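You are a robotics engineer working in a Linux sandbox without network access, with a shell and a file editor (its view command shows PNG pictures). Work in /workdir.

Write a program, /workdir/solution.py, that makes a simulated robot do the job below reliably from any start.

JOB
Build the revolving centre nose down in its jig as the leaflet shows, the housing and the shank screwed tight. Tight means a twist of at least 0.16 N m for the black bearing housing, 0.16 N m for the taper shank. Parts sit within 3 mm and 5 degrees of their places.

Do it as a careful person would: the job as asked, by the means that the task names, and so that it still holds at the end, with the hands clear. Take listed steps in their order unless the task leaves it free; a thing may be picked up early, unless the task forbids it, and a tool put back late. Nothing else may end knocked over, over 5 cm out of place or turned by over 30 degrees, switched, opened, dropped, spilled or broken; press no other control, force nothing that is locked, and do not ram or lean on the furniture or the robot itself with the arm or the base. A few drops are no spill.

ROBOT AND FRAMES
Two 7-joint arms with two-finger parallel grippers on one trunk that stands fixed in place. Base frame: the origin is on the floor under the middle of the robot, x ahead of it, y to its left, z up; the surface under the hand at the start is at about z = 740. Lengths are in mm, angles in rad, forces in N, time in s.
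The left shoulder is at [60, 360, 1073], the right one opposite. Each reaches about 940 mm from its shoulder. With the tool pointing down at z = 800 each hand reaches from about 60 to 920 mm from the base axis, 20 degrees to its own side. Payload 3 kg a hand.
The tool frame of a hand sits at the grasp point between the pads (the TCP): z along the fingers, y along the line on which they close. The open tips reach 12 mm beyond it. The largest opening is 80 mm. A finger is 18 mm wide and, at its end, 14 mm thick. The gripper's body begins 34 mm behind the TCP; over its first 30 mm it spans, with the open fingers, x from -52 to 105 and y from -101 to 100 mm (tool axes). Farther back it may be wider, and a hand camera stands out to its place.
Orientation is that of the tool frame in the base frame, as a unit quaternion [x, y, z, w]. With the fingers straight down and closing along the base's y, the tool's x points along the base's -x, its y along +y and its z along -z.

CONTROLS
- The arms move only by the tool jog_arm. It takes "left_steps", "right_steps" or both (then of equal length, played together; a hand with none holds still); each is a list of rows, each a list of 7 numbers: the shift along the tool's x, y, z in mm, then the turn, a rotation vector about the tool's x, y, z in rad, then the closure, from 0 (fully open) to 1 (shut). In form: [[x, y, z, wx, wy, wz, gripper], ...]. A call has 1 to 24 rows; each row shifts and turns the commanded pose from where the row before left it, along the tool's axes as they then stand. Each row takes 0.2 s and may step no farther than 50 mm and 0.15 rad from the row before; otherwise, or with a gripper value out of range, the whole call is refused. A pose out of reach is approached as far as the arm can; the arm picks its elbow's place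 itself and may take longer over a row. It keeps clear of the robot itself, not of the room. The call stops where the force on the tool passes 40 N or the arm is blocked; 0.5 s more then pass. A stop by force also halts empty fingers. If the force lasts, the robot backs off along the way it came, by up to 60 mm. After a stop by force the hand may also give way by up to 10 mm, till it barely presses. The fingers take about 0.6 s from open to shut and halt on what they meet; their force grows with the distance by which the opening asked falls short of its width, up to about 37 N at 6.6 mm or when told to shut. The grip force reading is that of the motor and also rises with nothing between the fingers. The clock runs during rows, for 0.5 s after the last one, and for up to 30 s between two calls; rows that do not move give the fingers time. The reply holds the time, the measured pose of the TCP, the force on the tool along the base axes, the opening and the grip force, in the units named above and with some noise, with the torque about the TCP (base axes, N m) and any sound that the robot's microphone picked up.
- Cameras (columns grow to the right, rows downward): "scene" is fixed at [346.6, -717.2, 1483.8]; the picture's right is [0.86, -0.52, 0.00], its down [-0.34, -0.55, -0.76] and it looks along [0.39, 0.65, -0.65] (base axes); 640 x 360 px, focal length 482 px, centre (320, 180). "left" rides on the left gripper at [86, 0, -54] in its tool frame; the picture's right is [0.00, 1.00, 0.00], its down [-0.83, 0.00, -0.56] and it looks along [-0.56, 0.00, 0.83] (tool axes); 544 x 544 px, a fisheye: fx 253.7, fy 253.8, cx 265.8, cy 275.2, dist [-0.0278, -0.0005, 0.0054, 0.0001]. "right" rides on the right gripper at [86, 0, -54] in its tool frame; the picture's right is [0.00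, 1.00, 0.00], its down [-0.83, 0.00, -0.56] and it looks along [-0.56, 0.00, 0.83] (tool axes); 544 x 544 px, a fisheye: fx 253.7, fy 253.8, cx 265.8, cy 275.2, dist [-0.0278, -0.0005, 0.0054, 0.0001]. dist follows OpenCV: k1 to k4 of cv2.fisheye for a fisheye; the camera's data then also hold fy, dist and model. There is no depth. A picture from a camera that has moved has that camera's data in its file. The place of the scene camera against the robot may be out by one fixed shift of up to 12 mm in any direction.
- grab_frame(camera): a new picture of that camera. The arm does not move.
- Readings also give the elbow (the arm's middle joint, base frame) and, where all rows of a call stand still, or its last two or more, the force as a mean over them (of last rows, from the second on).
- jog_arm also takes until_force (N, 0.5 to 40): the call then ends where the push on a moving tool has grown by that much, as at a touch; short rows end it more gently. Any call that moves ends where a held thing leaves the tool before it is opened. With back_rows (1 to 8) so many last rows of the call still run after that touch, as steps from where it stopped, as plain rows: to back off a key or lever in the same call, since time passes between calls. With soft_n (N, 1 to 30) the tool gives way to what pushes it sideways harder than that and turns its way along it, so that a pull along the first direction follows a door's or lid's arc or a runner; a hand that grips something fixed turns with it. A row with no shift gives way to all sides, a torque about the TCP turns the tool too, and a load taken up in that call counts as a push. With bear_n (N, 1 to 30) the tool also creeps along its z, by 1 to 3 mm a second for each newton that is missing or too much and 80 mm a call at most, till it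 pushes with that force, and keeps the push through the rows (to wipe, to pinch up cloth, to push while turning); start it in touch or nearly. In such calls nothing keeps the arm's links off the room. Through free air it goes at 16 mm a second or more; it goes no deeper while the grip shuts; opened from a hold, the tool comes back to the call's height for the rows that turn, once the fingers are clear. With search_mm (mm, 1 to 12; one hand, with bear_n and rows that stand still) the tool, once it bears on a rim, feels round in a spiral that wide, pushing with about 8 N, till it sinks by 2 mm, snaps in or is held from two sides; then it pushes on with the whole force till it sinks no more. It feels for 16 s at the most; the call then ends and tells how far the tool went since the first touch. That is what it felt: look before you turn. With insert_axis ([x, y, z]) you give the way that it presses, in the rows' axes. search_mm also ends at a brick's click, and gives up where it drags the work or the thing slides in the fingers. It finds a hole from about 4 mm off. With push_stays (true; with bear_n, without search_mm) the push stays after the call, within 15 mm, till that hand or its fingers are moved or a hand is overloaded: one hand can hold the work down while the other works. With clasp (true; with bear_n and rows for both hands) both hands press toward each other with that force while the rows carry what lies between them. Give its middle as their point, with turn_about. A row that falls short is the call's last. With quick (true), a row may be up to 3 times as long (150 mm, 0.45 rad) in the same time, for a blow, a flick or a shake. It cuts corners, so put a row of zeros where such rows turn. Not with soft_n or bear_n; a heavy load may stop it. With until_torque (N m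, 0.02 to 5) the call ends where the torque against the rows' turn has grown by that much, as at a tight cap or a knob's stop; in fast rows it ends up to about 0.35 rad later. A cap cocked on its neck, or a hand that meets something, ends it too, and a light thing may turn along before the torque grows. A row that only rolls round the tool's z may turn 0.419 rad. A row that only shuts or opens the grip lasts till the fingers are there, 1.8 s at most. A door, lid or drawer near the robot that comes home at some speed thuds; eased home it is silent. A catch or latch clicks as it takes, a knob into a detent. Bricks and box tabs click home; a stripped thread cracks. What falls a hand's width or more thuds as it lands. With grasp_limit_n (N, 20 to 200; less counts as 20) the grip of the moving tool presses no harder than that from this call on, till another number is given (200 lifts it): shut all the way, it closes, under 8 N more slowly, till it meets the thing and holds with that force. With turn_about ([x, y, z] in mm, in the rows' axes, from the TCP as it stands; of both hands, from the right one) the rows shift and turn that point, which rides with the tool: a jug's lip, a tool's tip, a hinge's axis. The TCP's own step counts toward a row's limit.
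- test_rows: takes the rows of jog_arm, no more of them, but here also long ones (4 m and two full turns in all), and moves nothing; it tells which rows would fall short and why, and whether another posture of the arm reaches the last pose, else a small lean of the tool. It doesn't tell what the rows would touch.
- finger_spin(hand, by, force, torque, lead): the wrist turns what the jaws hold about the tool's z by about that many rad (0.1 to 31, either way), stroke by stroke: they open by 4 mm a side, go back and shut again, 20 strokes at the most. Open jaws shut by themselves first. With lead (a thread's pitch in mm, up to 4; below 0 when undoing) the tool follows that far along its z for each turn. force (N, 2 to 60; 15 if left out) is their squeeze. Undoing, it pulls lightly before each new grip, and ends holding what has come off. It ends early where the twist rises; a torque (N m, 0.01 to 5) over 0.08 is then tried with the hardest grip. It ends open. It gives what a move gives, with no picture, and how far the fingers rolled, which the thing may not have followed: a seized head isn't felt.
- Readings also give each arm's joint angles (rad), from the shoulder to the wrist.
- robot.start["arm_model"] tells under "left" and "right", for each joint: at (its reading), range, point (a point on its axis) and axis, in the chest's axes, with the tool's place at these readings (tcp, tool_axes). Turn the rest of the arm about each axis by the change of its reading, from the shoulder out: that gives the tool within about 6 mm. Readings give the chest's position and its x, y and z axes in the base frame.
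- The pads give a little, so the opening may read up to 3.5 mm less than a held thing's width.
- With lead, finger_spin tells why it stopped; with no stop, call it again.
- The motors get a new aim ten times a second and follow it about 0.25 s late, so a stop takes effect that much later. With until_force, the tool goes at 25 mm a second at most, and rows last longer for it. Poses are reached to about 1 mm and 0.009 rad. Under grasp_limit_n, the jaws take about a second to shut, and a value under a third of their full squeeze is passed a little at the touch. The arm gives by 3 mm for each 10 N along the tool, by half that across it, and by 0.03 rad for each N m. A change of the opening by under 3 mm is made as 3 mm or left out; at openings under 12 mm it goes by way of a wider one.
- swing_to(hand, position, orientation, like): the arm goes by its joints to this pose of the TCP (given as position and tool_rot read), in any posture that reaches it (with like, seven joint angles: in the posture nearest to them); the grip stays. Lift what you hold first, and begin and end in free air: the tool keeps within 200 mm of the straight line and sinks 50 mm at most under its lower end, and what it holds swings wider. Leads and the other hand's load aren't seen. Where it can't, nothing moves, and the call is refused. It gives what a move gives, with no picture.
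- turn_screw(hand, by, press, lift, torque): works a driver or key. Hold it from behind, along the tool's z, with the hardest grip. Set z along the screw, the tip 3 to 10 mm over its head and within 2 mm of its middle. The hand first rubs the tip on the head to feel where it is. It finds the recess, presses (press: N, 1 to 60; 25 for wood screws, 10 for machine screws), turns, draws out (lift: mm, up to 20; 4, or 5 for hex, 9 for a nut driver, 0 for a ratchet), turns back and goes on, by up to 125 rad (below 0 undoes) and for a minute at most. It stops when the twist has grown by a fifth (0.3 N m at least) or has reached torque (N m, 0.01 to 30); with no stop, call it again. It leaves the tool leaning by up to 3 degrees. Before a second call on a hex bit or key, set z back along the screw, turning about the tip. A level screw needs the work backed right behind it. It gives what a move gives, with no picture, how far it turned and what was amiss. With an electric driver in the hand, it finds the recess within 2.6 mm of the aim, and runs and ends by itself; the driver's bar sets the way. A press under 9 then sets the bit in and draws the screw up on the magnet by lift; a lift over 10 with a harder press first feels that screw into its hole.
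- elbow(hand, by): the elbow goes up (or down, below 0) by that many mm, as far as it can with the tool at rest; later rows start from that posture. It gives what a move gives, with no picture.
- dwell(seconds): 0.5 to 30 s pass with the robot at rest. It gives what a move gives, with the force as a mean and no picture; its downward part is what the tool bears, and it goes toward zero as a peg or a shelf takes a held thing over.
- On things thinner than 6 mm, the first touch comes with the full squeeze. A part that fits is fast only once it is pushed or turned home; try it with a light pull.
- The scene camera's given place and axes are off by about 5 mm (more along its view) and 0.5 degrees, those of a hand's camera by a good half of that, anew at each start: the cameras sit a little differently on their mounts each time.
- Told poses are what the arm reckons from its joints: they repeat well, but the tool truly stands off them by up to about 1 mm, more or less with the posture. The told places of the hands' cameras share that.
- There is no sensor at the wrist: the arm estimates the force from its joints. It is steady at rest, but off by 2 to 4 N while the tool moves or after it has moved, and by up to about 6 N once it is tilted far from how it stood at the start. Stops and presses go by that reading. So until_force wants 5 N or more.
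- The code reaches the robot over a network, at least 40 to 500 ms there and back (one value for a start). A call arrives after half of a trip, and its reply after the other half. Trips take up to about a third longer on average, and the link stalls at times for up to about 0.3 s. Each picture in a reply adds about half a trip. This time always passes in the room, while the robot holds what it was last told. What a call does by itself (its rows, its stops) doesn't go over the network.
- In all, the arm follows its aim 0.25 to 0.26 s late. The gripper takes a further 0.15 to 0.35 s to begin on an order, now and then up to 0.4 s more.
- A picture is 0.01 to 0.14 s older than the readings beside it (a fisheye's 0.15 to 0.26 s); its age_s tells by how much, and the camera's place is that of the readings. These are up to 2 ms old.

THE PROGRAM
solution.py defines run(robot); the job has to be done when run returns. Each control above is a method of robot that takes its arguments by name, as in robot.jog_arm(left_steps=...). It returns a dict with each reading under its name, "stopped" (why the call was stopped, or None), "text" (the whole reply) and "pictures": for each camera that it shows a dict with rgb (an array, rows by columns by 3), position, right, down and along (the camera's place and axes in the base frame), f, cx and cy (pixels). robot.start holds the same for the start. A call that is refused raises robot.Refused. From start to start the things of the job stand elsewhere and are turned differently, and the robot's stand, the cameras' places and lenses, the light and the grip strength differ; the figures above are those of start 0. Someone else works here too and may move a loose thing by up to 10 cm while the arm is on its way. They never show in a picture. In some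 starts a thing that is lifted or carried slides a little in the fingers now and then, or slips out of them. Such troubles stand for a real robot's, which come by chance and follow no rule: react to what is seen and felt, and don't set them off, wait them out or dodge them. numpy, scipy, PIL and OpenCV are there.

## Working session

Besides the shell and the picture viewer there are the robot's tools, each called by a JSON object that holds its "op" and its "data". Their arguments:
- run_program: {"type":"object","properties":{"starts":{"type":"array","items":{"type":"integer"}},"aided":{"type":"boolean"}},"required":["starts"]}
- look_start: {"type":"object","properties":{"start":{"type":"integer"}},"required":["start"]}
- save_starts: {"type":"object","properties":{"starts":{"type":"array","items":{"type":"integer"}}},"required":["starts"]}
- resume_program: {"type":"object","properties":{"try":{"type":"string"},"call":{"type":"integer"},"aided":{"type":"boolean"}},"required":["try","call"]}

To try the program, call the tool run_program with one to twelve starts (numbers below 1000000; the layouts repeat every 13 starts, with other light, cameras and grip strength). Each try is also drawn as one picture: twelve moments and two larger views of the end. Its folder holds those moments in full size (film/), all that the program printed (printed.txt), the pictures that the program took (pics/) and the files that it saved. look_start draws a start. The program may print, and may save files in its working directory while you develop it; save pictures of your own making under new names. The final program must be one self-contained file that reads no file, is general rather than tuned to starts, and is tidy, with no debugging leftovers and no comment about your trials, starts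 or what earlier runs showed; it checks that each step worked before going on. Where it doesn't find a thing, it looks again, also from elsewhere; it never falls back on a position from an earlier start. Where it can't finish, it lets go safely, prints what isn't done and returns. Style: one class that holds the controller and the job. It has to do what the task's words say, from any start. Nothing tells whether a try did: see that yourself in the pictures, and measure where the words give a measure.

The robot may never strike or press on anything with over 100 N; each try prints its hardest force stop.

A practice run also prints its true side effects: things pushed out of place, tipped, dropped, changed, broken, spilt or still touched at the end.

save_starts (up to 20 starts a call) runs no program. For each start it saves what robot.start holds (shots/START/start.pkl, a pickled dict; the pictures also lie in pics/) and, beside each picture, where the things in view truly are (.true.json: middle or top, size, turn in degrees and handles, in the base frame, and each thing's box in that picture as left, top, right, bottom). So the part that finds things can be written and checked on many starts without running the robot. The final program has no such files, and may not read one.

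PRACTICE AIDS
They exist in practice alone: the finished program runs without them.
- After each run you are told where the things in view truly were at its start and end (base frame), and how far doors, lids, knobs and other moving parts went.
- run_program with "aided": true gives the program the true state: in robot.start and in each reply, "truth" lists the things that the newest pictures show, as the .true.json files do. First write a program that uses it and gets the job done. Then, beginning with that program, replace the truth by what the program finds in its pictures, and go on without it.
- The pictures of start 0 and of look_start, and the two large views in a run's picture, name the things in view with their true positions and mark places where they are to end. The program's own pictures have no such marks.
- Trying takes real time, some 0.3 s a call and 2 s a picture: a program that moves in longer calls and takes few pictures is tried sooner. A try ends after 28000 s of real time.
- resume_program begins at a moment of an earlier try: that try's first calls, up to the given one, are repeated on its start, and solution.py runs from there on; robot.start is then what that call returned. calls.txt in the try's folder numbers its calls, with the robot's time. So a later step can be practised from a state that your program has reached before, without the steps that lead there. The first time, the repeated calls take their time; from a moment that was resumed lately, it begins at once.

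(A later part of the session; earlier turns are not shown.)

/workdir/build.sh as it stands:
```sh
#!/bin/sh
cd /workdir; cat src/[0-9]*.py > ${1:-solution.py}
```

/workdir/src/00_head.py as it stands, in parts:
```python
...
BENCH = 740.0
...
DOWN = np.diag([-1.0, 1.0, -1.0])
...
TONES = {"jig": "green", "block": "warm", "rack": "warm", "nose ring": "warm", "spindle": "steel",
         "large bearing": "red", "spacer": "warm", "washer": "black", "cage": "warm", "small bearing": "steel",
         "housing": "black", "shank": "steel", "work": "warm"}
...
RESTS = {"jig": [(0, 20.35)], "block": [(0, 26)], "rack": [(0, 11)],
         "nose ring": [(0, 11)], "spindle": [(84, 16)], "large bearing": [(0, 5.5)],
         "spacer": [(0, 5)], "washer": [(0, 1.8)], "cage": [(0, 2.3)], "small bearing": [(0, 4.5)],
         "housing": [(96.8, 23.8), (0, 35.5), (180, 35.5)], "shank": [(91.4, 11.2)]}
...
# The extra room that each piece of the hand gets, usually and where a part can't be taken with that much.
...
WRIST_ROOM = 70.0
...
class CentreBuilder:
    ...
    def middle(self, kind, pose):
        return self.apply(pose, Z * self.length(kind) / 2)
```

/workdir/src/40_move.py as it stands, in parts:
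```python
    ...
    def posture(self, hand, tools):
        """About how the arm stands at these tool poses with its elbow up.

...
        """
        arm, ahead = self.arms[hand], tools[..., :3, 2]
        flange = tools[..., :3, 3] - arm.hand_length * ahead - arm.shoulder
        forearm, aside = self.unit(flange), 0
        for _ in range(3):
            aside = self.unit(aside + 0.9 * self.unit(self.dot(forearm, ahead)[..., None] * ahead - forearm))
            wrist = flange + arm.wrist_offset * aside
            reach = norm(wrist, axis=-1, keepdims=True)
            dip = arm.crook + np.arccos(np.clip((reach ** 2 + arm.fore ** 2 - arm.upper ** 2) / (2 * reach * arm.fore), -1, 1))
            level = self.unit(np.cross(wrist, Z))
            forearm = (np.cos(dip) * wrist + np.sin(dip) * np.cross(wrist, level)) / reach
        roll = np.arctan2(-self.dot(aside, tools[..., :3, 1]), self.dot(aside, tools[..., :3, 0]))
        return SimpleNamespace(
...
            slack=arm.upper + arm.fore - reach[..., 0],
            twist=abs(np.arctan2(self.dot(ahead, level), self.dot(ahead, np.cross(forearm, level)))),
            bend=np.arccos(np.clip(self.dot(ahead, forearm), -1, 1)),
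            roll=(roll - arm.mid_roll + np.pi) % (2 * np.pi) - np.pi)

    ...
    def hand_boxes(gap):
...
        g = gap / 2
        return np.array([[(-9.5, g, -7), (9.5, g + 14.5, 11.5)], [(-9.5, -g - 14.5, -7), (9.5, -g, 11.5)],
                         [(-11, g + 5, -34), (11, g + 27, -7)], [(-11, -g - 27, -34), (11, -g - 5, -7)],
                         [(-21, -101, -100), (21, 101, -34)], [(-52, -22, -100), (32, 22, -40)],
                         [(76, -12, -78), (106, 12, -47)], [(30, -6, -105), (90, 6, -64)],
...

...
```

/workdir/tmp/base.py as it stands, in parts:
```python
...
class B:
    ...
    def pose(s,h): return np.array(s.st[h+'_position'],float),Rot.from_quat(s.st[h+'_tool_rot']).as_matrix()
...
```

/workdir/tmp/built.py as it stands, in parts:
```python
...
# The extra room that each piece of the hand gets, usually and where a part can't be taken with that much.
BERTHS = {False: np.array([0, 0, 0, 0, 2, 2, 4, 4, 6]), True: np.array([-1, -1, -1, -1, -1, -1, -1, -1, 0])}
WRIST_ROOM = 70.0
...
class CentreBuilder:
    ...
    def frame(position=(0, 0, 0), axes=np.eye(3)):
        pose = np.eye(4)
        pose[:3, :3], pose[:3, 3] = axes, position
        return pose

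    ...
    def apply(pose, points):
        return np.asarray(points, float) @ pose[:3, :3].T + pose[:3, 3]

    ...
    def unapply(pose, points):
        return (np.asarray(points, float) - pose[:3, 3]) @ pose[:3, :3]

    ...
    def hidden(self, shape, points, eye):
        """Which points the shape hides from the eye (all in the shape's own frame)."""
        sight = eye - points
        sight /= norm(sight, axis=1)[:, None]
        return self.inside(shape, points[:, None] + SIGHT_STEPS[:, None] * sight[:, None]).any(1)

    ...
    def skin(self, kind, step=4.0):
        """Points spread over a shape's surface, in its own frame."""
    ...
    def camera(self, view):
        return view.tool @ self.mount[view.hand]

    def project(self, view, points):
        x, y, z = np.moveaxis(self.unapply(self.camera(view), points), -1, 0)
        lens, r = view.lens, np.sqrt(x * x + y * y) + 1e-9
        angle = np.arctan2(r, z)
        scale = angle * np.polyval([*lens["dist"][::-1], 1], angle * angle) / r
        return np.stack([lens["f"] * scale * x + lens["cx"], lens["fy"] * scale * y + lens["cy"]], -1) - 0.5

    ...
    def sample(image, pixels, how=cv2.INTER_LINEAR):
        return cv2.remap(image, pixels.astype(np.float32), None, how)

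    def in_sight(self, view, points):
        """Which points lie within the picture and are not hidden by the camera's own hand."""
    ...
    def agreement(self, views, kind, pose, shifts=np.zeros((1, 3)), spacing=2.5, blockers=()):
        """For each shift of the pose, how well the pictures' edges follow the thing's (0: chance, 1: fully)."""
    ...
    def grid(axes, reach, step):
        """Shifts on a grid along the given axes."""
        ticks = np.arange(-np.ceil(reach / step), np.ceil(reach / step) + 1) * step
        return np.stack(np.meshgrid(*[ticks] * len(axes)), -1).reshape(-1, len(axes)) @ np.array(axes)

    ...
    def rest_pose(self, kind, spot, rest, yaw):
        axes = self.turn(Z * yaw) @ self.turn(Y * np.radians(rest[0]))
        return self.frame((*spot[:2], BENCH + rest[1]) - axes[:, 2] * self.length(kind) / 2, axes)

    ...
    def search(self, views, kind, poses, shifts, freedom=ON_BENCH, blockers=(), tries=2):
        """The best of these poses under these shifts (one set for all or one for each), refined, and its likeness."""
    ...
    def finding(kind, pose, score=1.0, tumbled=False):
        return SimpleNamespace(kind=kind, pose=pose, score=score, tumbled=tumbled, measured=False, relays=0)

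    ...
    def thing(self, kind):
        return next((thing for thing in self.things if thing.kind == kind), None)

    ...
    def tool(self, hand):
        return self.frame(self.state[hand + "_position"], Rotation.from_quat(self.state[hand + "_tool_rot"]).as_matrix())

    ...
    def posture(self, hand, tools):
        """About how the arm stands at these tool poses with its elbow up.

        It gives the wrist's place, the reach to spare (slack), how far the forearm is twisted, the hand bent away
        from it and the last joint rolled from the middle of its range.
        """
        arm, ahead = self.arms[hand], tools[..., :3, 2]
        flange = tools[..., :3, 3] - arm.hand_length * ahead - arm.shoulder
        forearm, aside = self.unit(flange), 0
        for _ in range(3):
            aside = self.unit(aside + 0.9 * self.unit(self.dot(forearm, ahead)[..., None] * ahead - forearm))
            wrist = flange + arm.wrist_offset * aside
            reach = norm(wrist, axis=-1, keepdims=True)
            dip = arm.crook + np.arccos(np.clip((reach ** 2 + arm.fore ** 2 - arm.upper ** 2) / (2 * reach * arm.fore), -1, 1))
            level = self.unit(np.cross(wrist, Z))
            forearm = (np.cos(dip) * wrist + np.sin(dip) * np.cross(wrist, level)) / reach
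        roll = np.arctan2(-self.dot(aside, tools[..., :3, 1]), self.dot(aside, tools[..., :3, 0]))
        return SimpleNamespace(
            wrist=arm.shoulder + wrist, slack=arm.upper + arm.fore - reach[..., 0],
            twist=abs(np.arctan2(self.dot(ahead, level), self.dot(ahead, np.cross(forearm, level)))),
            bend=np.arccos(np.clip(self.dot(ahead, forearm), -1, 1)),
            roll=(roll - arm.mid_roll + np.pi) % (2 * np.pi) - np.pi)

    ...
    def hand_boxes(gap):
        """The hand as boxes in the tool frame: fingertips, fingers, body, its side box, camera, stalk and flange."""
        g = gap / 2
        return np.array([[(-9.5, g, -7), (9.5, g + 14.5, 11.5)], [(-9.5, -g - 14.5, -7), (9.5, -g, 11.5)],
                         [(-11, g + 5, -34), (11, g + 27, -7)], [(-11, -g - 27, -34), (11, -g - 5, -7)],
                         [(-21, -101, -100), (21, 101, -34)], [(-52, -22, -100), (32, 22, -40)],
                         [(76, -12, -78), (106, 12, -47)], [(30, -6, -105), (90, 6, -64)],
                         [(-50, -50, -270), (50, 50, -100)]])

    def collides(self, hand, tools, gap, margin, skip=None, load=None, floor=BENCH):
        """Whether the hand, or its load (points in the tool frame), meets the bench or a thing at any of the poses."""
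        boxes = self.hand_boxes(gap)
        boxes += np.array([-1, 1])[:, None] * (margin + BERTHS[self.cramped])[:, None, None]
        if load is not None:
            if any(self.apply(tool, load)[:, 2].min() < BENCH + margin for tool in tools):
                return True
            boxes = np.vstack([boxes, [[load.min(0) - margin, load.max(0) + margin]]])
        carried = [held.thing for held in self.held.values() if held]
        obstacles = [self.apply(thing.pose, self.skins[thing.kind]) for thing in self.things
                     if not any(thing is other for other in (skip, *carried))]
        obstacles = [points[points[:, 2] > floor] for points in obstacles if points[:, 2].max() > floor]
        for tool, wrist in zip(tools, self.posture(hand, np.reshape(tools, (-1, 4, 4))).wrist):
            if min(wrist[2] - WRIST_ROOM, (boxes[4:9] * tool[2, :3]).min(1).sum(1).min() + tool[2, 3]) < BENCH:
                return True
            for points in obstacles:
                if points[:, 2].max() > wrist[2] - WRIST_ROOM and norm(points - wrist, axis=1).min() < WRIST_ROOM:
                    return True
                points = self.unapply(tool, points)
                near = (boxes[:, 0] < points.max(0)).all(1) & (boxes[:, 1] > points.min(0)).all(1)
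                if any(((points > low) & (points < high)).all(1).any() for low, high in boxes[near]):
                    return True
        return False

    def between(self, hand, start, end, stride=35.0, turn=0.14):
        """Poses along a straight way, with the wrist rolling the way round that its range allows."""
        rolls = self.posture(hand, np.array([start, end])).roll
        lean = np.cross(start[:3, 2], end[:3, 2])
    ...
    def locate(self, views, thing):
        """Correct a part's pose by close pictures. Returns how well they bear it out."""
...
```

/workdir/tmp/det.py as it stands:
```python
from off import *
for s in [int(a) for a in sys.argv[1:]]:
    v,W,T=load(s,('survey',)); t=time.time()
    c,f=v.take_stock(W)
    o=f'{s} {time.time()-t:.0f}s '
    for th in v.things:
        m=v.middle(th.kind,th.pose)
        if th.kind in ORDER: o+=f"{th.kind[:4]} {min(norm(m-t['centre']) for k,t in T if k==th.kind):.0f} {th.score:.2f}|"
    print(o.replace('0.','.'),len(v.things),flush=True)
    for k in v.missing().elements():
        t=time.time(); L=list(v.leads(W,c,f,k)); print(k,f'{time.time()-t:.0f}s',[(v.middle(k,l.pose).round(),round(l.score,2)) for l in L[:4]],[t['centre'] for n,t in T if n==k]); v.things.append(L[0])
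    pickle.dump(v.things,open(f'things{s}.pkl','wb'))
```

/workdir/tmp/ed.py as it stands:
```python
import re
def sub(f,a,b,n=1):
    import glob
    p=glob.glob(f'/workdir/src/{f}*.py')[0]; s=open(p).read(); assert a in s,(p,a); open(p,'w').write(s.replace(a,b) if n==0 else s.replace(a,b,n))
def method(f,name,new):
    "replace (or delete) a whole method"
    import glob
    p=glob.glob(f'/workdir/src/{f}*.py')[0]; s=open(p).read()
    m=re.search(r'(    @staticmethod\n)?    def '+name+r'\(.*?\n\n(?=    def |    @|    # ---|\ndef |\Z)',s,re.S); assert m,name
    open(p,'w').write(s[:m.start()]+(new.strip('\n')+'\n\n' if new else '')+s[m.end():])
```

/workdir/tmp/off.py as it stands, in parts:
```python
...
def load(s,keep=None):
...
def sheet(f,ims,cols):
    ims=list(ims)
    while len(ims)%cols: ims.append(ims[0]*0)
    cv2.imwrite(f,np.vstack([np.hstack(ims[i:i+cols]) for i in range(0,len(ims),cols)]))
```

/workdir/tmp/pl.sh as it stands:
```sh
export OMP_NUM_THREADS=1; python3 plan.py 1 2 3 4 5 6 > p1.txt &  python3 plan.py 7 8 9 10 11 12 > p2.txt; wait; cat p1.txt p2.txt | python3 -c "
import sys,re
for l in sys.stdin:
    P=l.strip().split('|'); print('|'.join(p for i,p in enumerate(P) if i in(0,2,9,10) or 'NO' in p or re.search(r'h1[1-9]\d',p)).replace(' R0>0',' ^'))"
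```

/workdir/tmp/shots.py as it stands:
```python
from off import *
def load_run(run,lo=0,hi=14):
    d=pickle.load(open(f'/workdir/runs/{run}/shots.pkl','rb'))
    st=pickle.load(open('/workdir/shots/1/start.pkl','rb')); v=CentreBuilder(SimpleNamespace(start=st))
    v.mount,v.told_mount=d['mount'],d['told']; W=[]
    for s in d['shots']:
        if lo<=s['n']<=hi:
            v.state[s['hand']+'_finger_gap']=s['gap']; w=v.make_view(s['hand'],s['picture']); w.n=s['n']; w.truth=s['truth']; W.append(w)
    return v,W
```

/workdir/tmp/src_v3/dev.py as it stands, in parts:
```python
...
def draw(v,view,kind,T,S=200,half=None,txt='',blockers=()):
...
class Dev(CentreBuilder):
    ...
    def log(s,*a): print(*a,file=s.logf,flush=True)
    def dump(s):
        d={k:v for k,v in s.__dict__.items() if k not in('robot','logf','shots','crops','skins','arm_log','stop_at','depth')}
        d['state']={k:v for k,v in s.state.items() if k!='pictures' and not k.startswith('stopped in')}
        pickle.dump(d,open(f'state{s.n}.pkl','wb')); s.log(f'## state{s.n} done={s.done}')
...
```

View /workdir/tmp/a.png

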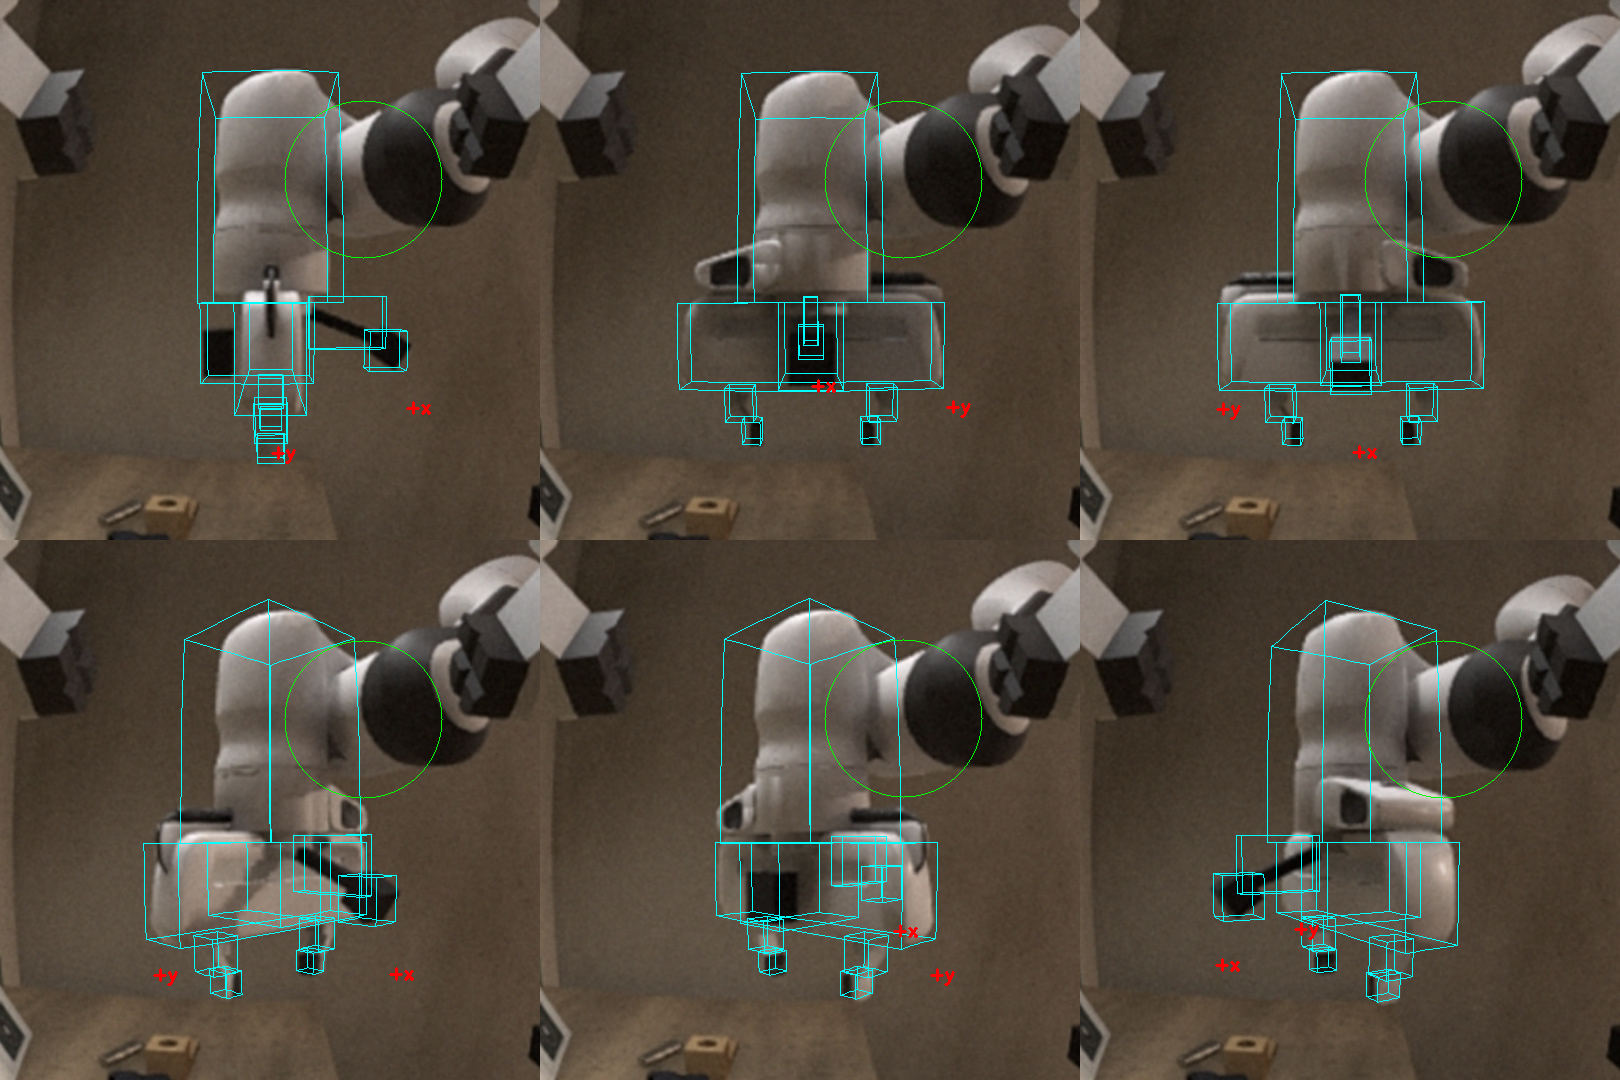

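```bash
cd /workdir/tmp && cat > e4.py <<'E'
from ed import *
sub('00','''BERTHS = {False: np.array([0, 0, 0, 0, 2, 2, 4, 4, 6]), True: np.array([-1, -1, -1, -1, -1, -1, -1, -1, 0])}''',
'''BERTHS = {False: np.array([0, 0, 0, 0, 2, 2, 4, 4, 6, 6, 6]), True: np.array([-1] * 8 + [0] * 3)}''')
sub('40','''        """The hand as boxes in the tool frame: fingertips, fingers, body, its side box, camera, stalk and flange."""''',
'''        """The hand in the tool frame: fingertips, fingers, body, side box, camera, stalk, flange, handle and cable."""''')
sub('40','''                         [(-50, -50, -270), (50, 50, -100)]])''','''                         [(-50, -50, -270), (50, 50, -100)], [(-36, -92, -155), (36, -50, -100)],
                         [(-21, 50, -125), (21, 101, -100)]])''')
sub('40','''        It gives the wrist's place, the reach to spare (slack), how far the forearm is twisted, the hand bent away
        from it and the last joint rolled from the middle of its range.''','''        It gives the places of the wrist and of its motor, the reach to spare (slack), how far the forearm is twisted,
        the hand bent away from it and the last joint rolled from the middle of its range.''')
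sub('40','''            wrist=arm.shoulder + wrist, slack=arm.upper + arm.fore - reach[..., 0],
''','''            wrist=arm.shoulder + wrist, motor=arm.shoulder + wrist + 65 * np.cross(ahead, aside),
            slack=arm.upper + arm.fore - reach[..., 0],
''')
method('40','collides','''
    def collides(self, hand, tools, gap, margin, skip=None, load=None, floor=BENCH):
        """Whether the hand, or its load (points in the tool frame), meets the bench or a thing at any of the poses."""
        boxes = self.hand_boxes(gap) + np.array([-1, 1])[:, None] * (margin + BERTHS[self.cramped])[:, None, None]
        body = boxes[4:]
        if load is not None:
            if any(self.apply(tool, load)[:, 2].min() < BENCH + margin for tool in tools):
                return True
            boxes = np.vstack([boxes, [[load.min(0) - margin, load.max(0) + margin]]])
        carried = [held.thing for held in self.held.values() if held]
        obstacles = [self.apply(thing.pose, self.skins[thing.kind]) for thing in self.things
                     if not any(thing is other for other in (skip, *carried))]
        obstacles = [points[points[:, 2] > floor] for points in obstacles if points[:, 2].max() > floor]
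        arm = self.posture(hand, np.reshape(tools, (-1, 4, 4)))
        for tool, *knuckles in zip(tools, arm.wrist, arm.motor):
            underside = min(knuckle[2] for knuckle in knuckles) - WRIST_ROOM
            if min(underside, (body * tool[2, :3]).min(1).sum(1).min() + tool[2, 3]) < BENCH:
                return True
            for points in obstacles:
                if points[:, 2].max() > underside and norm(points[:, None] - knuckles, axis=2).min() < WRIST_ROOM:
                    return True
                points = self.unapply(tool, points)
                near = (boxes[:, 0] < points.max(0)).all(1) & (boxes[:, 1] > points.min(0)).all(1)
                if any(((points > low) & (points < high)).all(1).any() for low, high in boxes[near]):
                    return True
        return False
''')
E
python3 e4.py; cat plan.py; time sh pl.sh
```

```text
from off import *
tl=lambda T:np.degrees(np.arccos(min(1,-T[2,2])))*(1 if T[2,0]>-.01 else -1)
for s in [int(a) for a in sys.argv[1:]]:
    st=pickle.load(open(f'/workdir/shots/{s}/start.pkl','rb')); v=CentreBuilder(SimpleNamespace(start=st)); v.things=pickle.load(open(f'things{s}.pkl','rb'))
    for t in v.things: t.relays=0
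    t0=time.time();o=''
    def do(th,p):
        v.held[p.hand]=SimpleNamespace(thing=th,grip=inv(p.pick)@th.pose); v.state[p.hand+'_finger_gap']=p.width; v.closure[p.hand]=1
        w=v.route(p.hand,v.moved(p.pick,HOVER*v.way_out(p.pick)),v.frame(p.drop*Z)@p.place); g=v.held[p.hand].grip; v.held[p.hand]=None; th.pose=p.goal; M=np.array([v.apply(T@g,v.skins[th.kind]).min(0) for T in w or [p.pick]])
        return f' {p.hand[0].upper()}{tl(p.pick):.0f}>{tl(p.place):.0f}{"L"*int(p.width>70)} {p.cost:.1f} n{len(M)} h{M[:,2].mean()-740:.0f}'+(f' x{M[:,0].min():.0f}' if M[:,0].min()<600 else '')+(f' tw{tw:.1f}' if w and (tw:=v.posture(p.hand,np.array(w)).twist.max())>1.5 else '')+(' NOWAY' if w is None else '')
    for th in v.hemmed_in():
        p=next(v.relays(th,v.grasps(th)),None); o+=f' early {th.kind[:4]}'+(do(th,p) if p else ' NONE')
    for k in ORDER:
        th=v.thing(k); o+=f'|{k[:3]}'
        for n in range(4):
            p=next(v.moves(th),None)
            if not p: o+=' NONE'; break
            o+=do(th,p)
            if p.final: break
        v.add_to_work(th)
    print(s,f'{time.time()-t0:.0f}s',o,flush=True)
1 14s |spi R45>-40 3.6 n24 h86|was L20>20 1.7 n9 h114|hou R17>-8L 3.7 n11 h54 R52>-45 4.1 n16 h22 ^ 0.2 n10 h101|sha R41>-50 3.8 n24 h56 ^ 0.5 n18 h87
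2 9s |spi R-1>-1 0.4 n17 h29 x597 R44>-40 3.0 n15 h63|hou R52>-45 4.2 n25 h42 tw1.6 ^ 0.4 n10 h97|sha R12>2 1.4 n10 h42 R46>-45 3.6 n16 h46 ^ 0.8 n17 h83
3 11s |spi R28>-60 4.4 n21 h60|lar ^ 0.4 n8 h110|hou R2>2 1.0 n8 h59 R52>-45 3.9 n16 h22 ^ 0.4 n10 h97|sha R1>1 0.7 n12 h58 R32>-60 4.3 n16 h56 ^ 0.8 n18 h87
4 10s |spi L44>-40 3.3 n20 h77|was L20>20 1.8 n9 h114|sma R25>25 2.0 n9 h112|hou R52>-45 3.8 n16 h22 ^ 0.2 n10 h101|sha R32>-60 4.8 n30 h42 ^ 0.5 n17 h83
5 53s |spi R-8>-2 1.1 n7 h30 R39>-45 3.1 n15 h60|was R15>15 1.4 n9 h110|hou L38>34 4.8 n20 h60 L52>-45 4.0 n24 h33 ^ 0.1 n10 h101|sha R-9>-9 1.0 n3 h34 R46>-45 3.5 n16 h55 ^ 0.5 n16 h84
6 10s |spi R35>-50 3.5 n20 h75|hou R52>-45 4.1 n26 h33 x572 tw1.6 ^ 0.1 n10 h97|sha R1>1 0.5 n7 h49 R46>-45 3.5 n16 h53 ^ 0.5 n16 h84
7 10s |spi R-24>60 4.4 n16 h79|hou R52>-45 3.9 n17 h30 ^ 0.1 n10 h97|sha R6>6 1.7 n14 h57 R46>-45 3.5 n16 h53 ^ 0.4 n16 h84
8 11s |spi R34>-50 3.4 n18 h75 x600|hou R-13>-13 1.4 n11 h41 R52>-45 3.7 n16 h23 ^ 0.4 n22 h76|sha R6>6 1.0 n22 h26 x600 R46>-45 3.5 n16 h46 ^ 0.8 n18 h87
9 16s  early larg R15>15 2.1 n11 h50|spi R39>-45 3.2 n17 h64|hou R2>2 0.2 n5 h31 R48>-50 4.4 n16 h22 ^ 0.4 n10 h97|sha R41>-50 3.5 n17 h45 x581 ^ 0.8 n18 h87
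10 11s |spi R-24>-21 2.6 n19 h71 R39>-45 3.1 n15 h65|was L20>20 1.7 n9 h114|hou L52>-45 4.1 n26 h32 tw1.5 ^ 0.2 n10 h101|sha R-14>-17 1.4 n14 h74 R46>-45 3.6 n16 h48 ^ 0.5 n17 h83
11 10s |spi R39>-45 3.1 n22 h54|was L20>20 1.8 n9 h114|hou R20>2 1.6 n12 h29 R52>-45 3.8 n16 h22 ^ 0.1 n10 h97|sha R46>-45 3.6 n24 h49 x577 ^ 0.5 n18 h87
12 21s |spi R44>-40 3.0 n16 h57|sma R-5>-5 1.1 n8 h110|hou R-33>-7L 3.5 n14 h96 R52>-45 3.9 n16 h33 ^ 0.1 n10 h97|sha R1>1 0.5 n10 h37 R46>-45 3.6 n17 h56 ^ 0.4 n16 h84
real	1m49.377s
user	2m58.653s
sys	0m4.491s
```

```bash
cd /workdir && ./build.sh tmp/final.py && awk 'length>120{print FILENAME": "FNR": "$0}' src/[0-9]*.py; python3 -m pyflakes tmp/final.py 2>&1 | head; python3 - <<'E'
import re
s=open('/workdir/tmp/final.py').read()
for n in set(re.findall(r'\b[A-Z][A-Z_]{2,}\b',s))|set(re.findall(r'def (\w+)',s)):
    if len(re.findall(r'\b'+n+r'\b',s))<2: print('unused',n)
E
cd tmp; export OMP_NUM_THREADS=1; (python3 det.py 1 2 3 4 5 6 > d1.txt & python3 det.py 7 8 9 10 11 12 > d2.txt; wait); cat d1.txt d2.txt | cut -c1-260
```

```text
src/40_move.py: 9:         return self.frame(self.state[hand + "_position"], Rotation.from_quat(self.state[hand + "_tool_rot"]).as_matrix())
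src/40_move.py: 40:             dip = arm.crook + np.arccos(np.clip((reach ** 2 + arm.fore ** 2 - arm.upper ** 2) / (2 * reach * arm.fore), -1, 1))
src/40_move.py: 107:         return [self.frame(start[:3, 3] + part * shift, self.turn(part * lean) @ start[:3, :3] @ self.turn(part * spin * Z))
src/40_move.py: 120:         return "fall short" not in self.robot.test_rows(**{hand + "_steps": self.rows(hand, poses[0], poses[1:])})["text"]
src/40_move.py: 172:             way = [*self.between(hand, start, stops[0], stride), *stops[1:], *self.between(hand, stops[-1], goal, stride)]
src/40_move.py: 181:         """Bring the arm back to its usual posture if its elbow has swung out or a joint has gone round the other way."""
src/50_plan.py: 46:         return SimpleNamespace(tools=np.reshape(tools, (-1, 4, 4)), widths=np.array(widths), costs=np.array(costs), clear={})
src/50_plan.py: 80:                            + np.maximum(self.strain(hand, places), self.strain(hand, above @ places)) for hand in HANDS])
src/50_plan.py: 155:         turns = Rotation.from_euler("ZYX", list(product(range(0, 360, 10), leans, leans)), degrees=True).as_matrix() @ DOWN
src/50_plan.py: 161:             return self.strain(hand, way).max() < np.inf and not self.collides(hand, way, OPEN, 1.5, thing, floor=mouth[2] + 3)
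src/50_plan.py: 165:         shifts = np.array([far * self.turn(Z * angle) @ X for far in (30, 60) for angle in np.radians(range(0, 360, 15))])
src/60_job.py: 63:         clear = (b for b in besides if self.strain(hand, b) < np.inf and not self.collides(hand, [b], self.gap(hand), 12))
src/60_job.py: 122:         viewpoint = (plan.hand, self.moved(plan.pick, HOVER * self.way_out(plan.pick))) if plan else self.viewpoint(thing)
python3.13: No module named pyflakes
unused INTER_NEAREST
unused __init__
unused INTER_LINEAR
unused ZYX
1 15s nose 1 .78|larg 1 .89|hous 3 .62|spin 0 .39|shan 2 .42|spac 1 .79|wash 2 .87|wash 2 .86|cage 2 .47|smal 2 .67| 14
2 14s nose 2 .69|larg 1 .82|hous 0 .65|spin 1 .24|shan 5 .48|spac 1 .75|wash 1 .87|wash 1 .71|cage 1 .59|smal 1 .69| 14
3 13s nose 2 .70|larg 1 .85|hous 1 .60|spin 1 .40|shan 2 .53|spac 1 .69|wash 0 .85|wash 0 .80|cage 6 .42|smal 1 .66| 14
4 16s nose 1 .71|larg 1 .87|hous 2 .60|spin 2 .34|shan 8 .42|spac 4 .76|wash 3 .86|wash 4 .80|cage 2 .48|smal 2 .58| 14
5 15s nose 1 .80|larg 2 .89|hous 2 .72|spin 2 .31|shan 1 .44|spac 2 .79|wash 2 .86|wash 2 .81|cage 2 .56|smal 3 .64| 14
6 15s nose 2 .76|larg 1 .86|hous 1 .74|spin 2 .23|shan 5 .49|spac 2 .76|wash 2 .88|wash 1 .87|cage 1 .48|smal 2 .65| 14
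7 15s nose 3 .67|larg 2 .81|hous 2 .61|spin 2 .37|shan 3 .46|spac 2 .72|wash 3 .83|wash 3 .73|cage 3 .38|smal 2 .63| 14
8 14s nose 1 .71|larg 1 .85|hous 2 .73|spin 1 .28|shan 4 .42|spac 2 .77|wash 1 .84|wash 1 .81|cage 6 .50|smal 1 .52| 14
9 13s nose 2 .75|larg 2 .81|hous 2 .71|spin 2 .27|shan 4 .41|spac 1 .76|wash 1 .84|wash 1 .73|cage 6 .50|smal 2 .65| 14
10 14s nose 2 .71|larg 1 .88|hous 1 .76|spin 2 .30|shan 3 .51|spac 2 .74|wash 1 .84|wash 1 .81|cage 3 .42|smal 1 .70| 14
11 14s nose 1 .75|larg 2 .82|hous 2 .52|spin 342 .19|shan 3 .41|spac 2 .88|wash 1 .84|wash 1 .84|cage 3 .45|smal 1 .65| 14
12 14s nose 1 .78|larg 1 .86|hous 3 .55|spin 1 .31|shan 3 .58|spac 1 .73|wash 1 .80|wash 3 .79|cage 13 .44|smal 3 .63| 14
```

```bash
cd /workdir/tmp; export OMP_NUM_THREADS=1; cat det.py | head -20; cat > shank3.py <<'E'
from shots import *
import re,glob,os
num=lambda s:np.array([float(x) for x in re.findall(r'-?\d+\.?\d*',s)])
R=sorted(sum((glob.glob(f'/workdir/runs/{p}_*') for p in ('017','019','020')),[]))
for r in R[int(sys.argv[1])::2]:
    L=open(f'{r}/log.txt').read().splitlines(); looks=[]; k=0
    for i,l in enumerate(L):
        if re.match(r'\s+\d+ look',l): looks.append(int(l.split()[0]))
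        m=re.match(r'\s*fit#\d+ shank \[(.*?)\] d \[(.*?)\] tilt 88.* true \[(.*?)\] tilt 91',l)
        if m and 'look' in L[i-1] and np.linalg.norm(num(m[1])-num(m[3]))<15 and k<2:
            k+=1; v,W=load_run(os.path.basename(r),looks[-2],looks[-1]); o=''
            for a,b,c in [(4.9,11.6,9.3),(5.8,11.9,10)]:
                v.shapes['shank']=[dict(wall=[(0,a),(10,a),(10,b),(85,c)])]
                t=v.finding('shank',v.rest_pose('shank',num(m[1])-num(m[2]),RESTS['shank'][0],0)); sc=v.locate(W,t)
                o+=f' {(v.middle("shank",t.pose)-num(m[3])).round(1)} {np.degrees(np.arctan2(t.pose[1,2],t.pose[0,2])):.1f} {sc:.2f} |'
            print(r[14:],o,flush=True)
E
(python3 shank3.py 0 > h0.txt 2>&1 & python3 shank3.py 1 > h1.txt 2>&1; wait); sort h0.txt h1.txt
```

```text
from off import *
for s in [int(a) for a in sys.argv[1:]]:
    v,W,T=load(s,('survey',)); t=time.time()
    c,f=v.take_stock(W)
    o=f'{s} {time.time()-t:.0f}s '
    for th in v.things:
        m=v.middle(th.kind,th.pose)
        if th.kind in ORDER: o+=f"{th.kind[:4]} {min(norm(m-t['centre']) for k,t in T if k==th.kind):.0f} {th.score:.2f}|"
    print(o.replace('0.','.'),len(v.things),flush=True)
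    for k in v.missing().elements():
        t=time.time(); L=list(v.leads(W,c,f,k)); print(k,f'{time.time()-t:.0f}s',[(v.middle(k,l.pose).round(),round(l.score,2)) for l in L[:4]],[t['centre'] for n,t in T if n==k]); v.things.append(L[0])
    pickle.dump(v.things,open(f'things{s}.pkl','wb'))
017_start1  [ 2.5 -0.2  0.1] -97.4 0.42 | [ 2.  -0.3  0.1] -98.9 0.44 |
017_start12  [-0.6 -0.5 -0.1] 15.2 0.67 | [-0.8 -0.3 -0.5] 15.3 0.61 |
017_start12  [-1.3 -0.2  0. ] 86.2 0.70 | [ 0.5 -0.5 -0. ] 90.0 0.57 |
017_start3  [ 0.5 -0.4  0.4] 13.4 0.53 | [ 0.1 -0.   0.2] 13.1 0.47 |
017_start3  [0.9 0.1 0.1] 89.6 0.56 | [0.8 0.1 0. ] 90.0 0.47 |
017_start4  [-0.1 -0.8  0. ] -166.4 0.49 | [-0.7 -0.5  0.1] -166.9 0.44 |
017_start6  [-0.7 -0.2 -0.1] 114.9 0.52 | [-0.4 -0.2 -0.8] 115.4 0.55 |
017_start6  [-1.2  0.4 -0.1] 84.8 0.61 | [-1.2  9.9  0.1] -91.7 0.44 |
017_start7  [ 0.6 -1.9  0.3] -8.1 0.34 | [-0.1 -1.3  0.3] -8.7 0.37 |
017_start7  [0.7 0.6 0.1] 89.8 0.55 | [-0.4  0.7  0. ] 87.0 0.56 |
019_start11  [ 0.5 -0.1  0.2] -103.8 0.38 | [-0.1 -0.   0.1] -104.1 0.37 |
019_start18  [ 0.3 -0.1  0.4] 67.6 0.45 | [ 0.4 -0.2  0.3] 67.4 0.41 |
019_start18  [ 0.8 -0.1  0.2] 89.1 0.59 | [ 1.4 -0.1  0.2] 89.8 0.54 |
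019_start19  [-1.9  0.6  0.2] 115.1 0.63 | [-1.6  0.6 -0.7] 115.6 0.64 |
019_start19  [-2.1 10.4  0.1] -91.0 0.60 | [-2.4 10.3  0.1] -92.0 0.57 |
019_start8  [ 1.7 -0.5  0.1] -82.8 0.45 | [ 1.2 -0.5 -0.2] -82.8 0.49 |
019_start8  [0.7 0.2 0.2] 41.6 0.49 | [0.7 0.2 0. ] 41.2 0.53 |
020_start21  [ 0.4 -0.6  0.1] 97.0 0.67 | [ 0.5 -0.6  0.2] 96.7 0.63 |
020_start21  [0.3 0.3 0.1] -82.6 0.55 | [ 0.3  0.9 -0.1] -83.1 0.57 |
020_start22  [ 0.9  0.2 -0. ] 45.7 0.64 | [ 1.   0.4 -0.2] 45.8 0.60 |
020_start23  [ 0.4 -0.6  0. ] 89.7 0.69 | [-0.2 -0.6 -0.1] 89.6 0.66 |
020_start23  [-0.8 -1.   0.3] -25.1 0.63 | [-1.2 -0.7  0.2] -25.7 0.61 |
020_start24  [ 3.1 -2.   0.2] -105.0 0.38 | [ 0.3 -1.2  0.1] -103.9 0.38 |
020_start26  [ 0.2 -0.6 -0.1] 89.2 0.64 | [ 0.5 -0.5 -0.1] 89.6 0.64 |
020_start26  [ 0.8 -0.3  0.2] 62.1 0.52 | [ 0.7 -0.8 -0. ] 61.7 0.53 |
020_start28  [0.  0.3 0.2] 97.7 0.53 | [0.  0.3 0.2] 98.2 0.49 |
020_start28  [1.7 0.3 0.2] 111.6 0.46 | [ 1.5 -0.2  0.1] 111.2 0.43 |
```

```bash
cd /workdir/tmp; export OMP_NUM_THREADS=1; cat > shank4.py <<'E'
from shots import *
import re,glob,os
num=lambda s:np.array([float(x) for x in re.findall(r'-?\d+\.?\d*',s)])
R=sorted(sum((glob.glob(f'/workdir/runs/{p}_*') for p in ('017','018','019','020')),[]))
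C=[]
for r in R:
    L=open(f'{r}/log.txt').read().splitlines(); looks=[]; k=0
    for i,l in enumerate(L):
        if re.match(r'\s+\d+ look',l): looks.append(int(l.split()[0]))
        m=re.match(r'\s*fit#\d+ shank \[(.*?)\] d \[(.*?)\] tilt 88.* true \[(.*?)\] tilt 91',l)
        if m and 'look' in L[i-1] and np.linalg.norm(num(m[1])-num(m[3]))<15 and k<2:
            k+=1; v,W=load_run(os.path.basename(r),looks[-2],looks[-1]); c=num(m[3])
            P,s=v.search(W,'shank',[v.rest_pose('shank',c,RESTS['shank'][0],a) for a in np.radians(np.arange(0,360,2.))],v.grid([X,Y],2,.7),tries=4)
            yaw=np.arctan2(P[1,2],P[0,2])
            Q,f=v.search(W,'shank',[v.rest_pose('shank',c,RESTS['shank'][0],yaw+np.pi+a) for a in np.radians(np.arange(-4,5,2.))],v.grid([X,Y],13,.7),tries=3)
            print(r[14:],(v.middle('shank',P)-c).round(1),f'{s:.2f} {f:.2f} {s-f:+.2f}',round((v.middle('shank',Q)-c)@P[:3,2]),end=' | ')
            C.append((os.path.basename(r),looks[-2:],P,Q,s-f,[draw(v,w,'shank',T,300,txt=f'{r[14:]} {x:.2f}') for T,x in ((P,s),(Q,f)) for w in W]))
pickle.dump([c[:5] for c in C],open('shankcases.pkl','wb'))
sheet('a.png',sum((c[5] for c in sorted(C,key=lambda c:c[4])[:3]),[]),4)
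E
python3 shank4.py
```

```text
017_start1 [ 1.7 -0.4  0.2] 0.44 0.37 +0.07 10 | 017_start12 [-1.  -0.5  0.2] 0.59 0.36 +0.23 -2 | 017_start12 [-1.  -0.   0.2] 0.69 0.50 +0.19 10 | 017_start3 [ 0.3 -0.1  0.2] 0.48 0.28 +0.19 10 | 017_start3 [-0.1  0.1  0.2] 0.57 0.41 +0.17 10 | 017_start4 [-0.7 -0.5  0.2] 0.44 0.27 +0.17 9 | 017_start6 [-0.5 -0.8  0.2] 0.47 0.32 +0.15 11 | 017_start6 [-1.   0.7  0.2] 0.52 0.46 +0.07 10 | 017_start7 [ 0.  -1.3  0.2] 0.37 0.24 +0.13 8 | 017_start7 [-0.5  0.7  0.2] 0.55 0.43 +0.12 10 | 018_start10 [-0.9  0.6  0.2] 0.60 0.37 +0.23 6 | 018_start10 [-1.6  0.3  0.2] 0.60 0.37 +0.23 2 | 018_start13 [ 0.6 -0.4  0.2] 0.49 0.28 +0.21 5 | 018_start13 [0.1 0.6 0.2] 0.49 0.38 +0.11 10 | 019_start11 [-0.1 -0.   0.2] 0.37 0.30 +0.07 10 | 019_start18 [-0.4  0.2  0.2] 0.50 0.35 +0.16 9 | 019_start18 [-0.3  0.   0.2] 0.59 0.49 +0.10 10 | 019_start19 [-1.6  0.   0.2] 0.61 0.45 +0.16 12 | 019_start19 [-2.   1.1  0.2] 0.62 0.58 +0.05 10 | 019_start8 [ 1.2 -0.6  0.2] 0.46 0.28 +0.19 10 | 019_start8 [0.6 0.2 0.2] 0.53 0.37 +0.15 9 | 020_start21 [0.3 1.1 0.2] 0.56 0.35 +0.21 1 | 020_start21 [ 0.4 -0.7  0.2] 0.63 0.49 +0.14 9 | 020_start22 [0.7 0.2 0.2] 0.58 0.45 +0.13 11 | 020_start23 [-1.  -0.8  0.2] 0.62 0.36 +0.26 3 | 020_start23 [-0.2 -0.6  0.2] 0.65 0.59 +0.07 9 | 020_start24 [ 0.4 -1.2  0.2] 0.38 0.37 +0.02 11 | 020_start26 [ 0.7 -1.1  0.2] 0.53 0.30 +0.23 5 | 020_start26 [ 0.5 -0.4  0.2] 0.62 0.47 +0.15 9 | 020_start28 [ 1.5 -0.2  0.2] 0.43 0.27 +0.16 11 | 020_start28 [0.3 0.3 0.2] 0.49 0.38 +0.10 10 | 
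```

View /workdir/tmp/a.png

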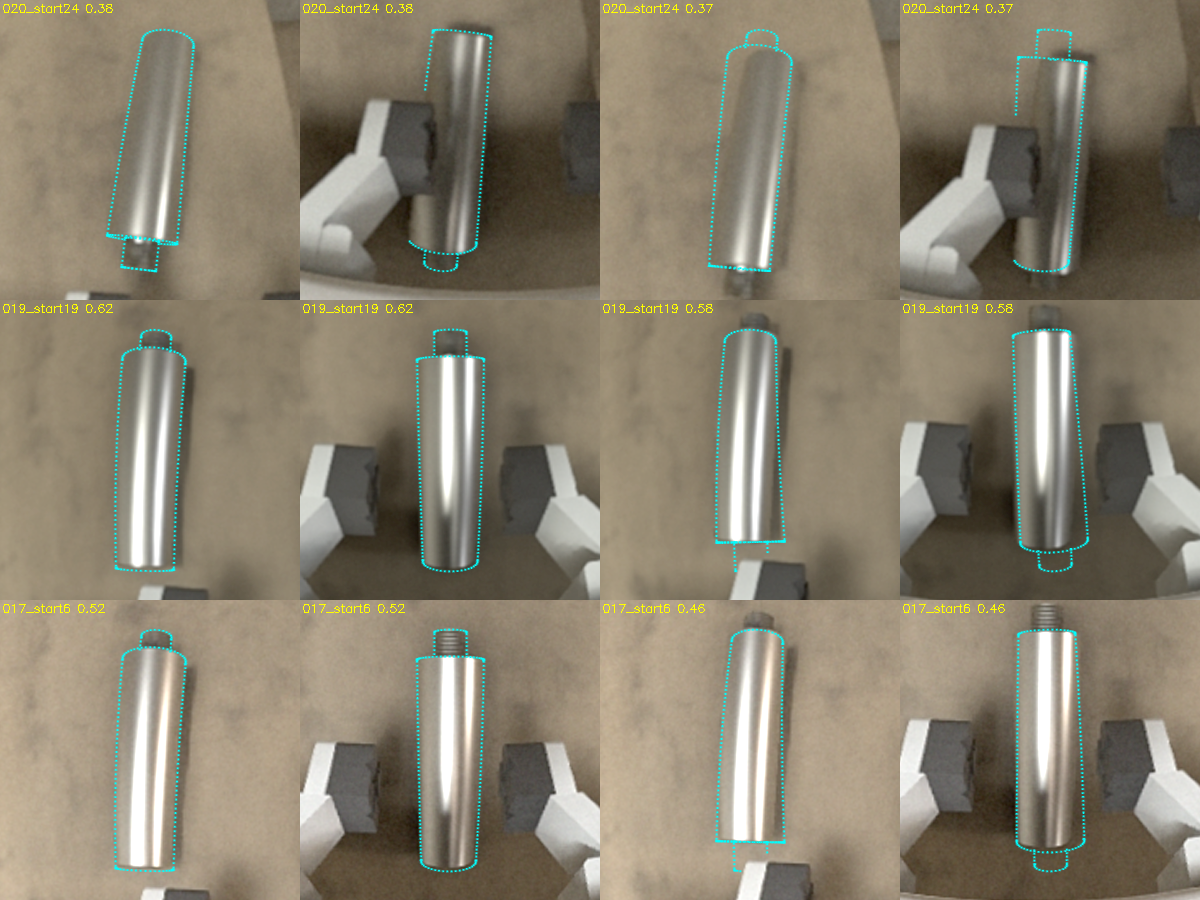

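```bash
cd /workdir/tmp; export OMP_NUM_THREADS=1; cat > shank5.py <<'E'
from shots import *
o=[]
for r,looks,P,Q,_ in pickle.load(open('shankcases.pkl','rb')):
    v,W=load_run(r,*looks)
    Q=P@v.frame(95*Z,DOWN)
    v.shapes['stud']=[dict(wall=[(0,5.8),(9,5.8)])]; v.skins['stud']=v.skin('stud',1.5); TONES['stud']='steel'
    def tone(T,name):
        t=[]
        for w in W:
            p=v.skins['stud']*(.8,.8,.8)+Z; seen=v.in_sight(w,v.apply(T,p))&~v.hidden([dict(wall=[(9,12.9),(86,11)])],p,v.unapply(T,v.camera(w)[:3,3]))
            if seen.any(): t.append(v.tone(v.sample(w.colour,v.project(w,v.apply(T,p[seen]))[None])[0],name))
        return np.concatenate(t).mean() if t else np.nan
    def like(T):
        v.shapes['body']=[dict(wall=[(10,11.9),(85,10)])]
        return v.agreement(W,'stud',T,v.grid([X,Y],1,.5),blockers=[('body',T)]).max()
    o.append([tone(P,'steel'),tone(Q,'steel'),like(P),like(Q)])
print(np.array(o).T)
E
python3 shank5.py
```

```text
[[0.87 0.54 0.84 0.71 0.78 0.55 0.44 0.7  0.62 0.81 0.44 0.45 0.12 0.69 0.53 0.47 0.83 0.44 0.9  0.74 0.74 0.59 0.75 0.62 0.55 0.88 0.74 0.1  0.67 0.31 0.79]
 [0.12  nan 0.08  nan 0.04 0.   0.   0.11  nan 0.12  nan  nan  nan 0.01 0.07 0.   0.19 0.01 0.22 0.   0.06 0.   0.18 0.15  nan 0.01 0.12  nan 0.15 0.   0.23]
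 [0.51 0.4  0.55 0.45 0.49 0.4  0.3  0.49 0.28 0.42 0.44 0.39 0.53 0.4  0.34 0.45 0.4  0.32 0.5  0.44 0.45 0.49 0.45 0.61 0.44 0.43 0.21 0.55 0.52 0.4  0.39]
 [0.05 0.03 0.17 0.12 0.1  0.01 0.05 0.18 0.19 0.13 0.23 0.3  0.   0.08 0.09 0.01 0.14 0.08 0.19 0.01 0.07 0.   0.13 0.18 0.17 0.02 0.08 0.   0.16 0.   0.14]]
```

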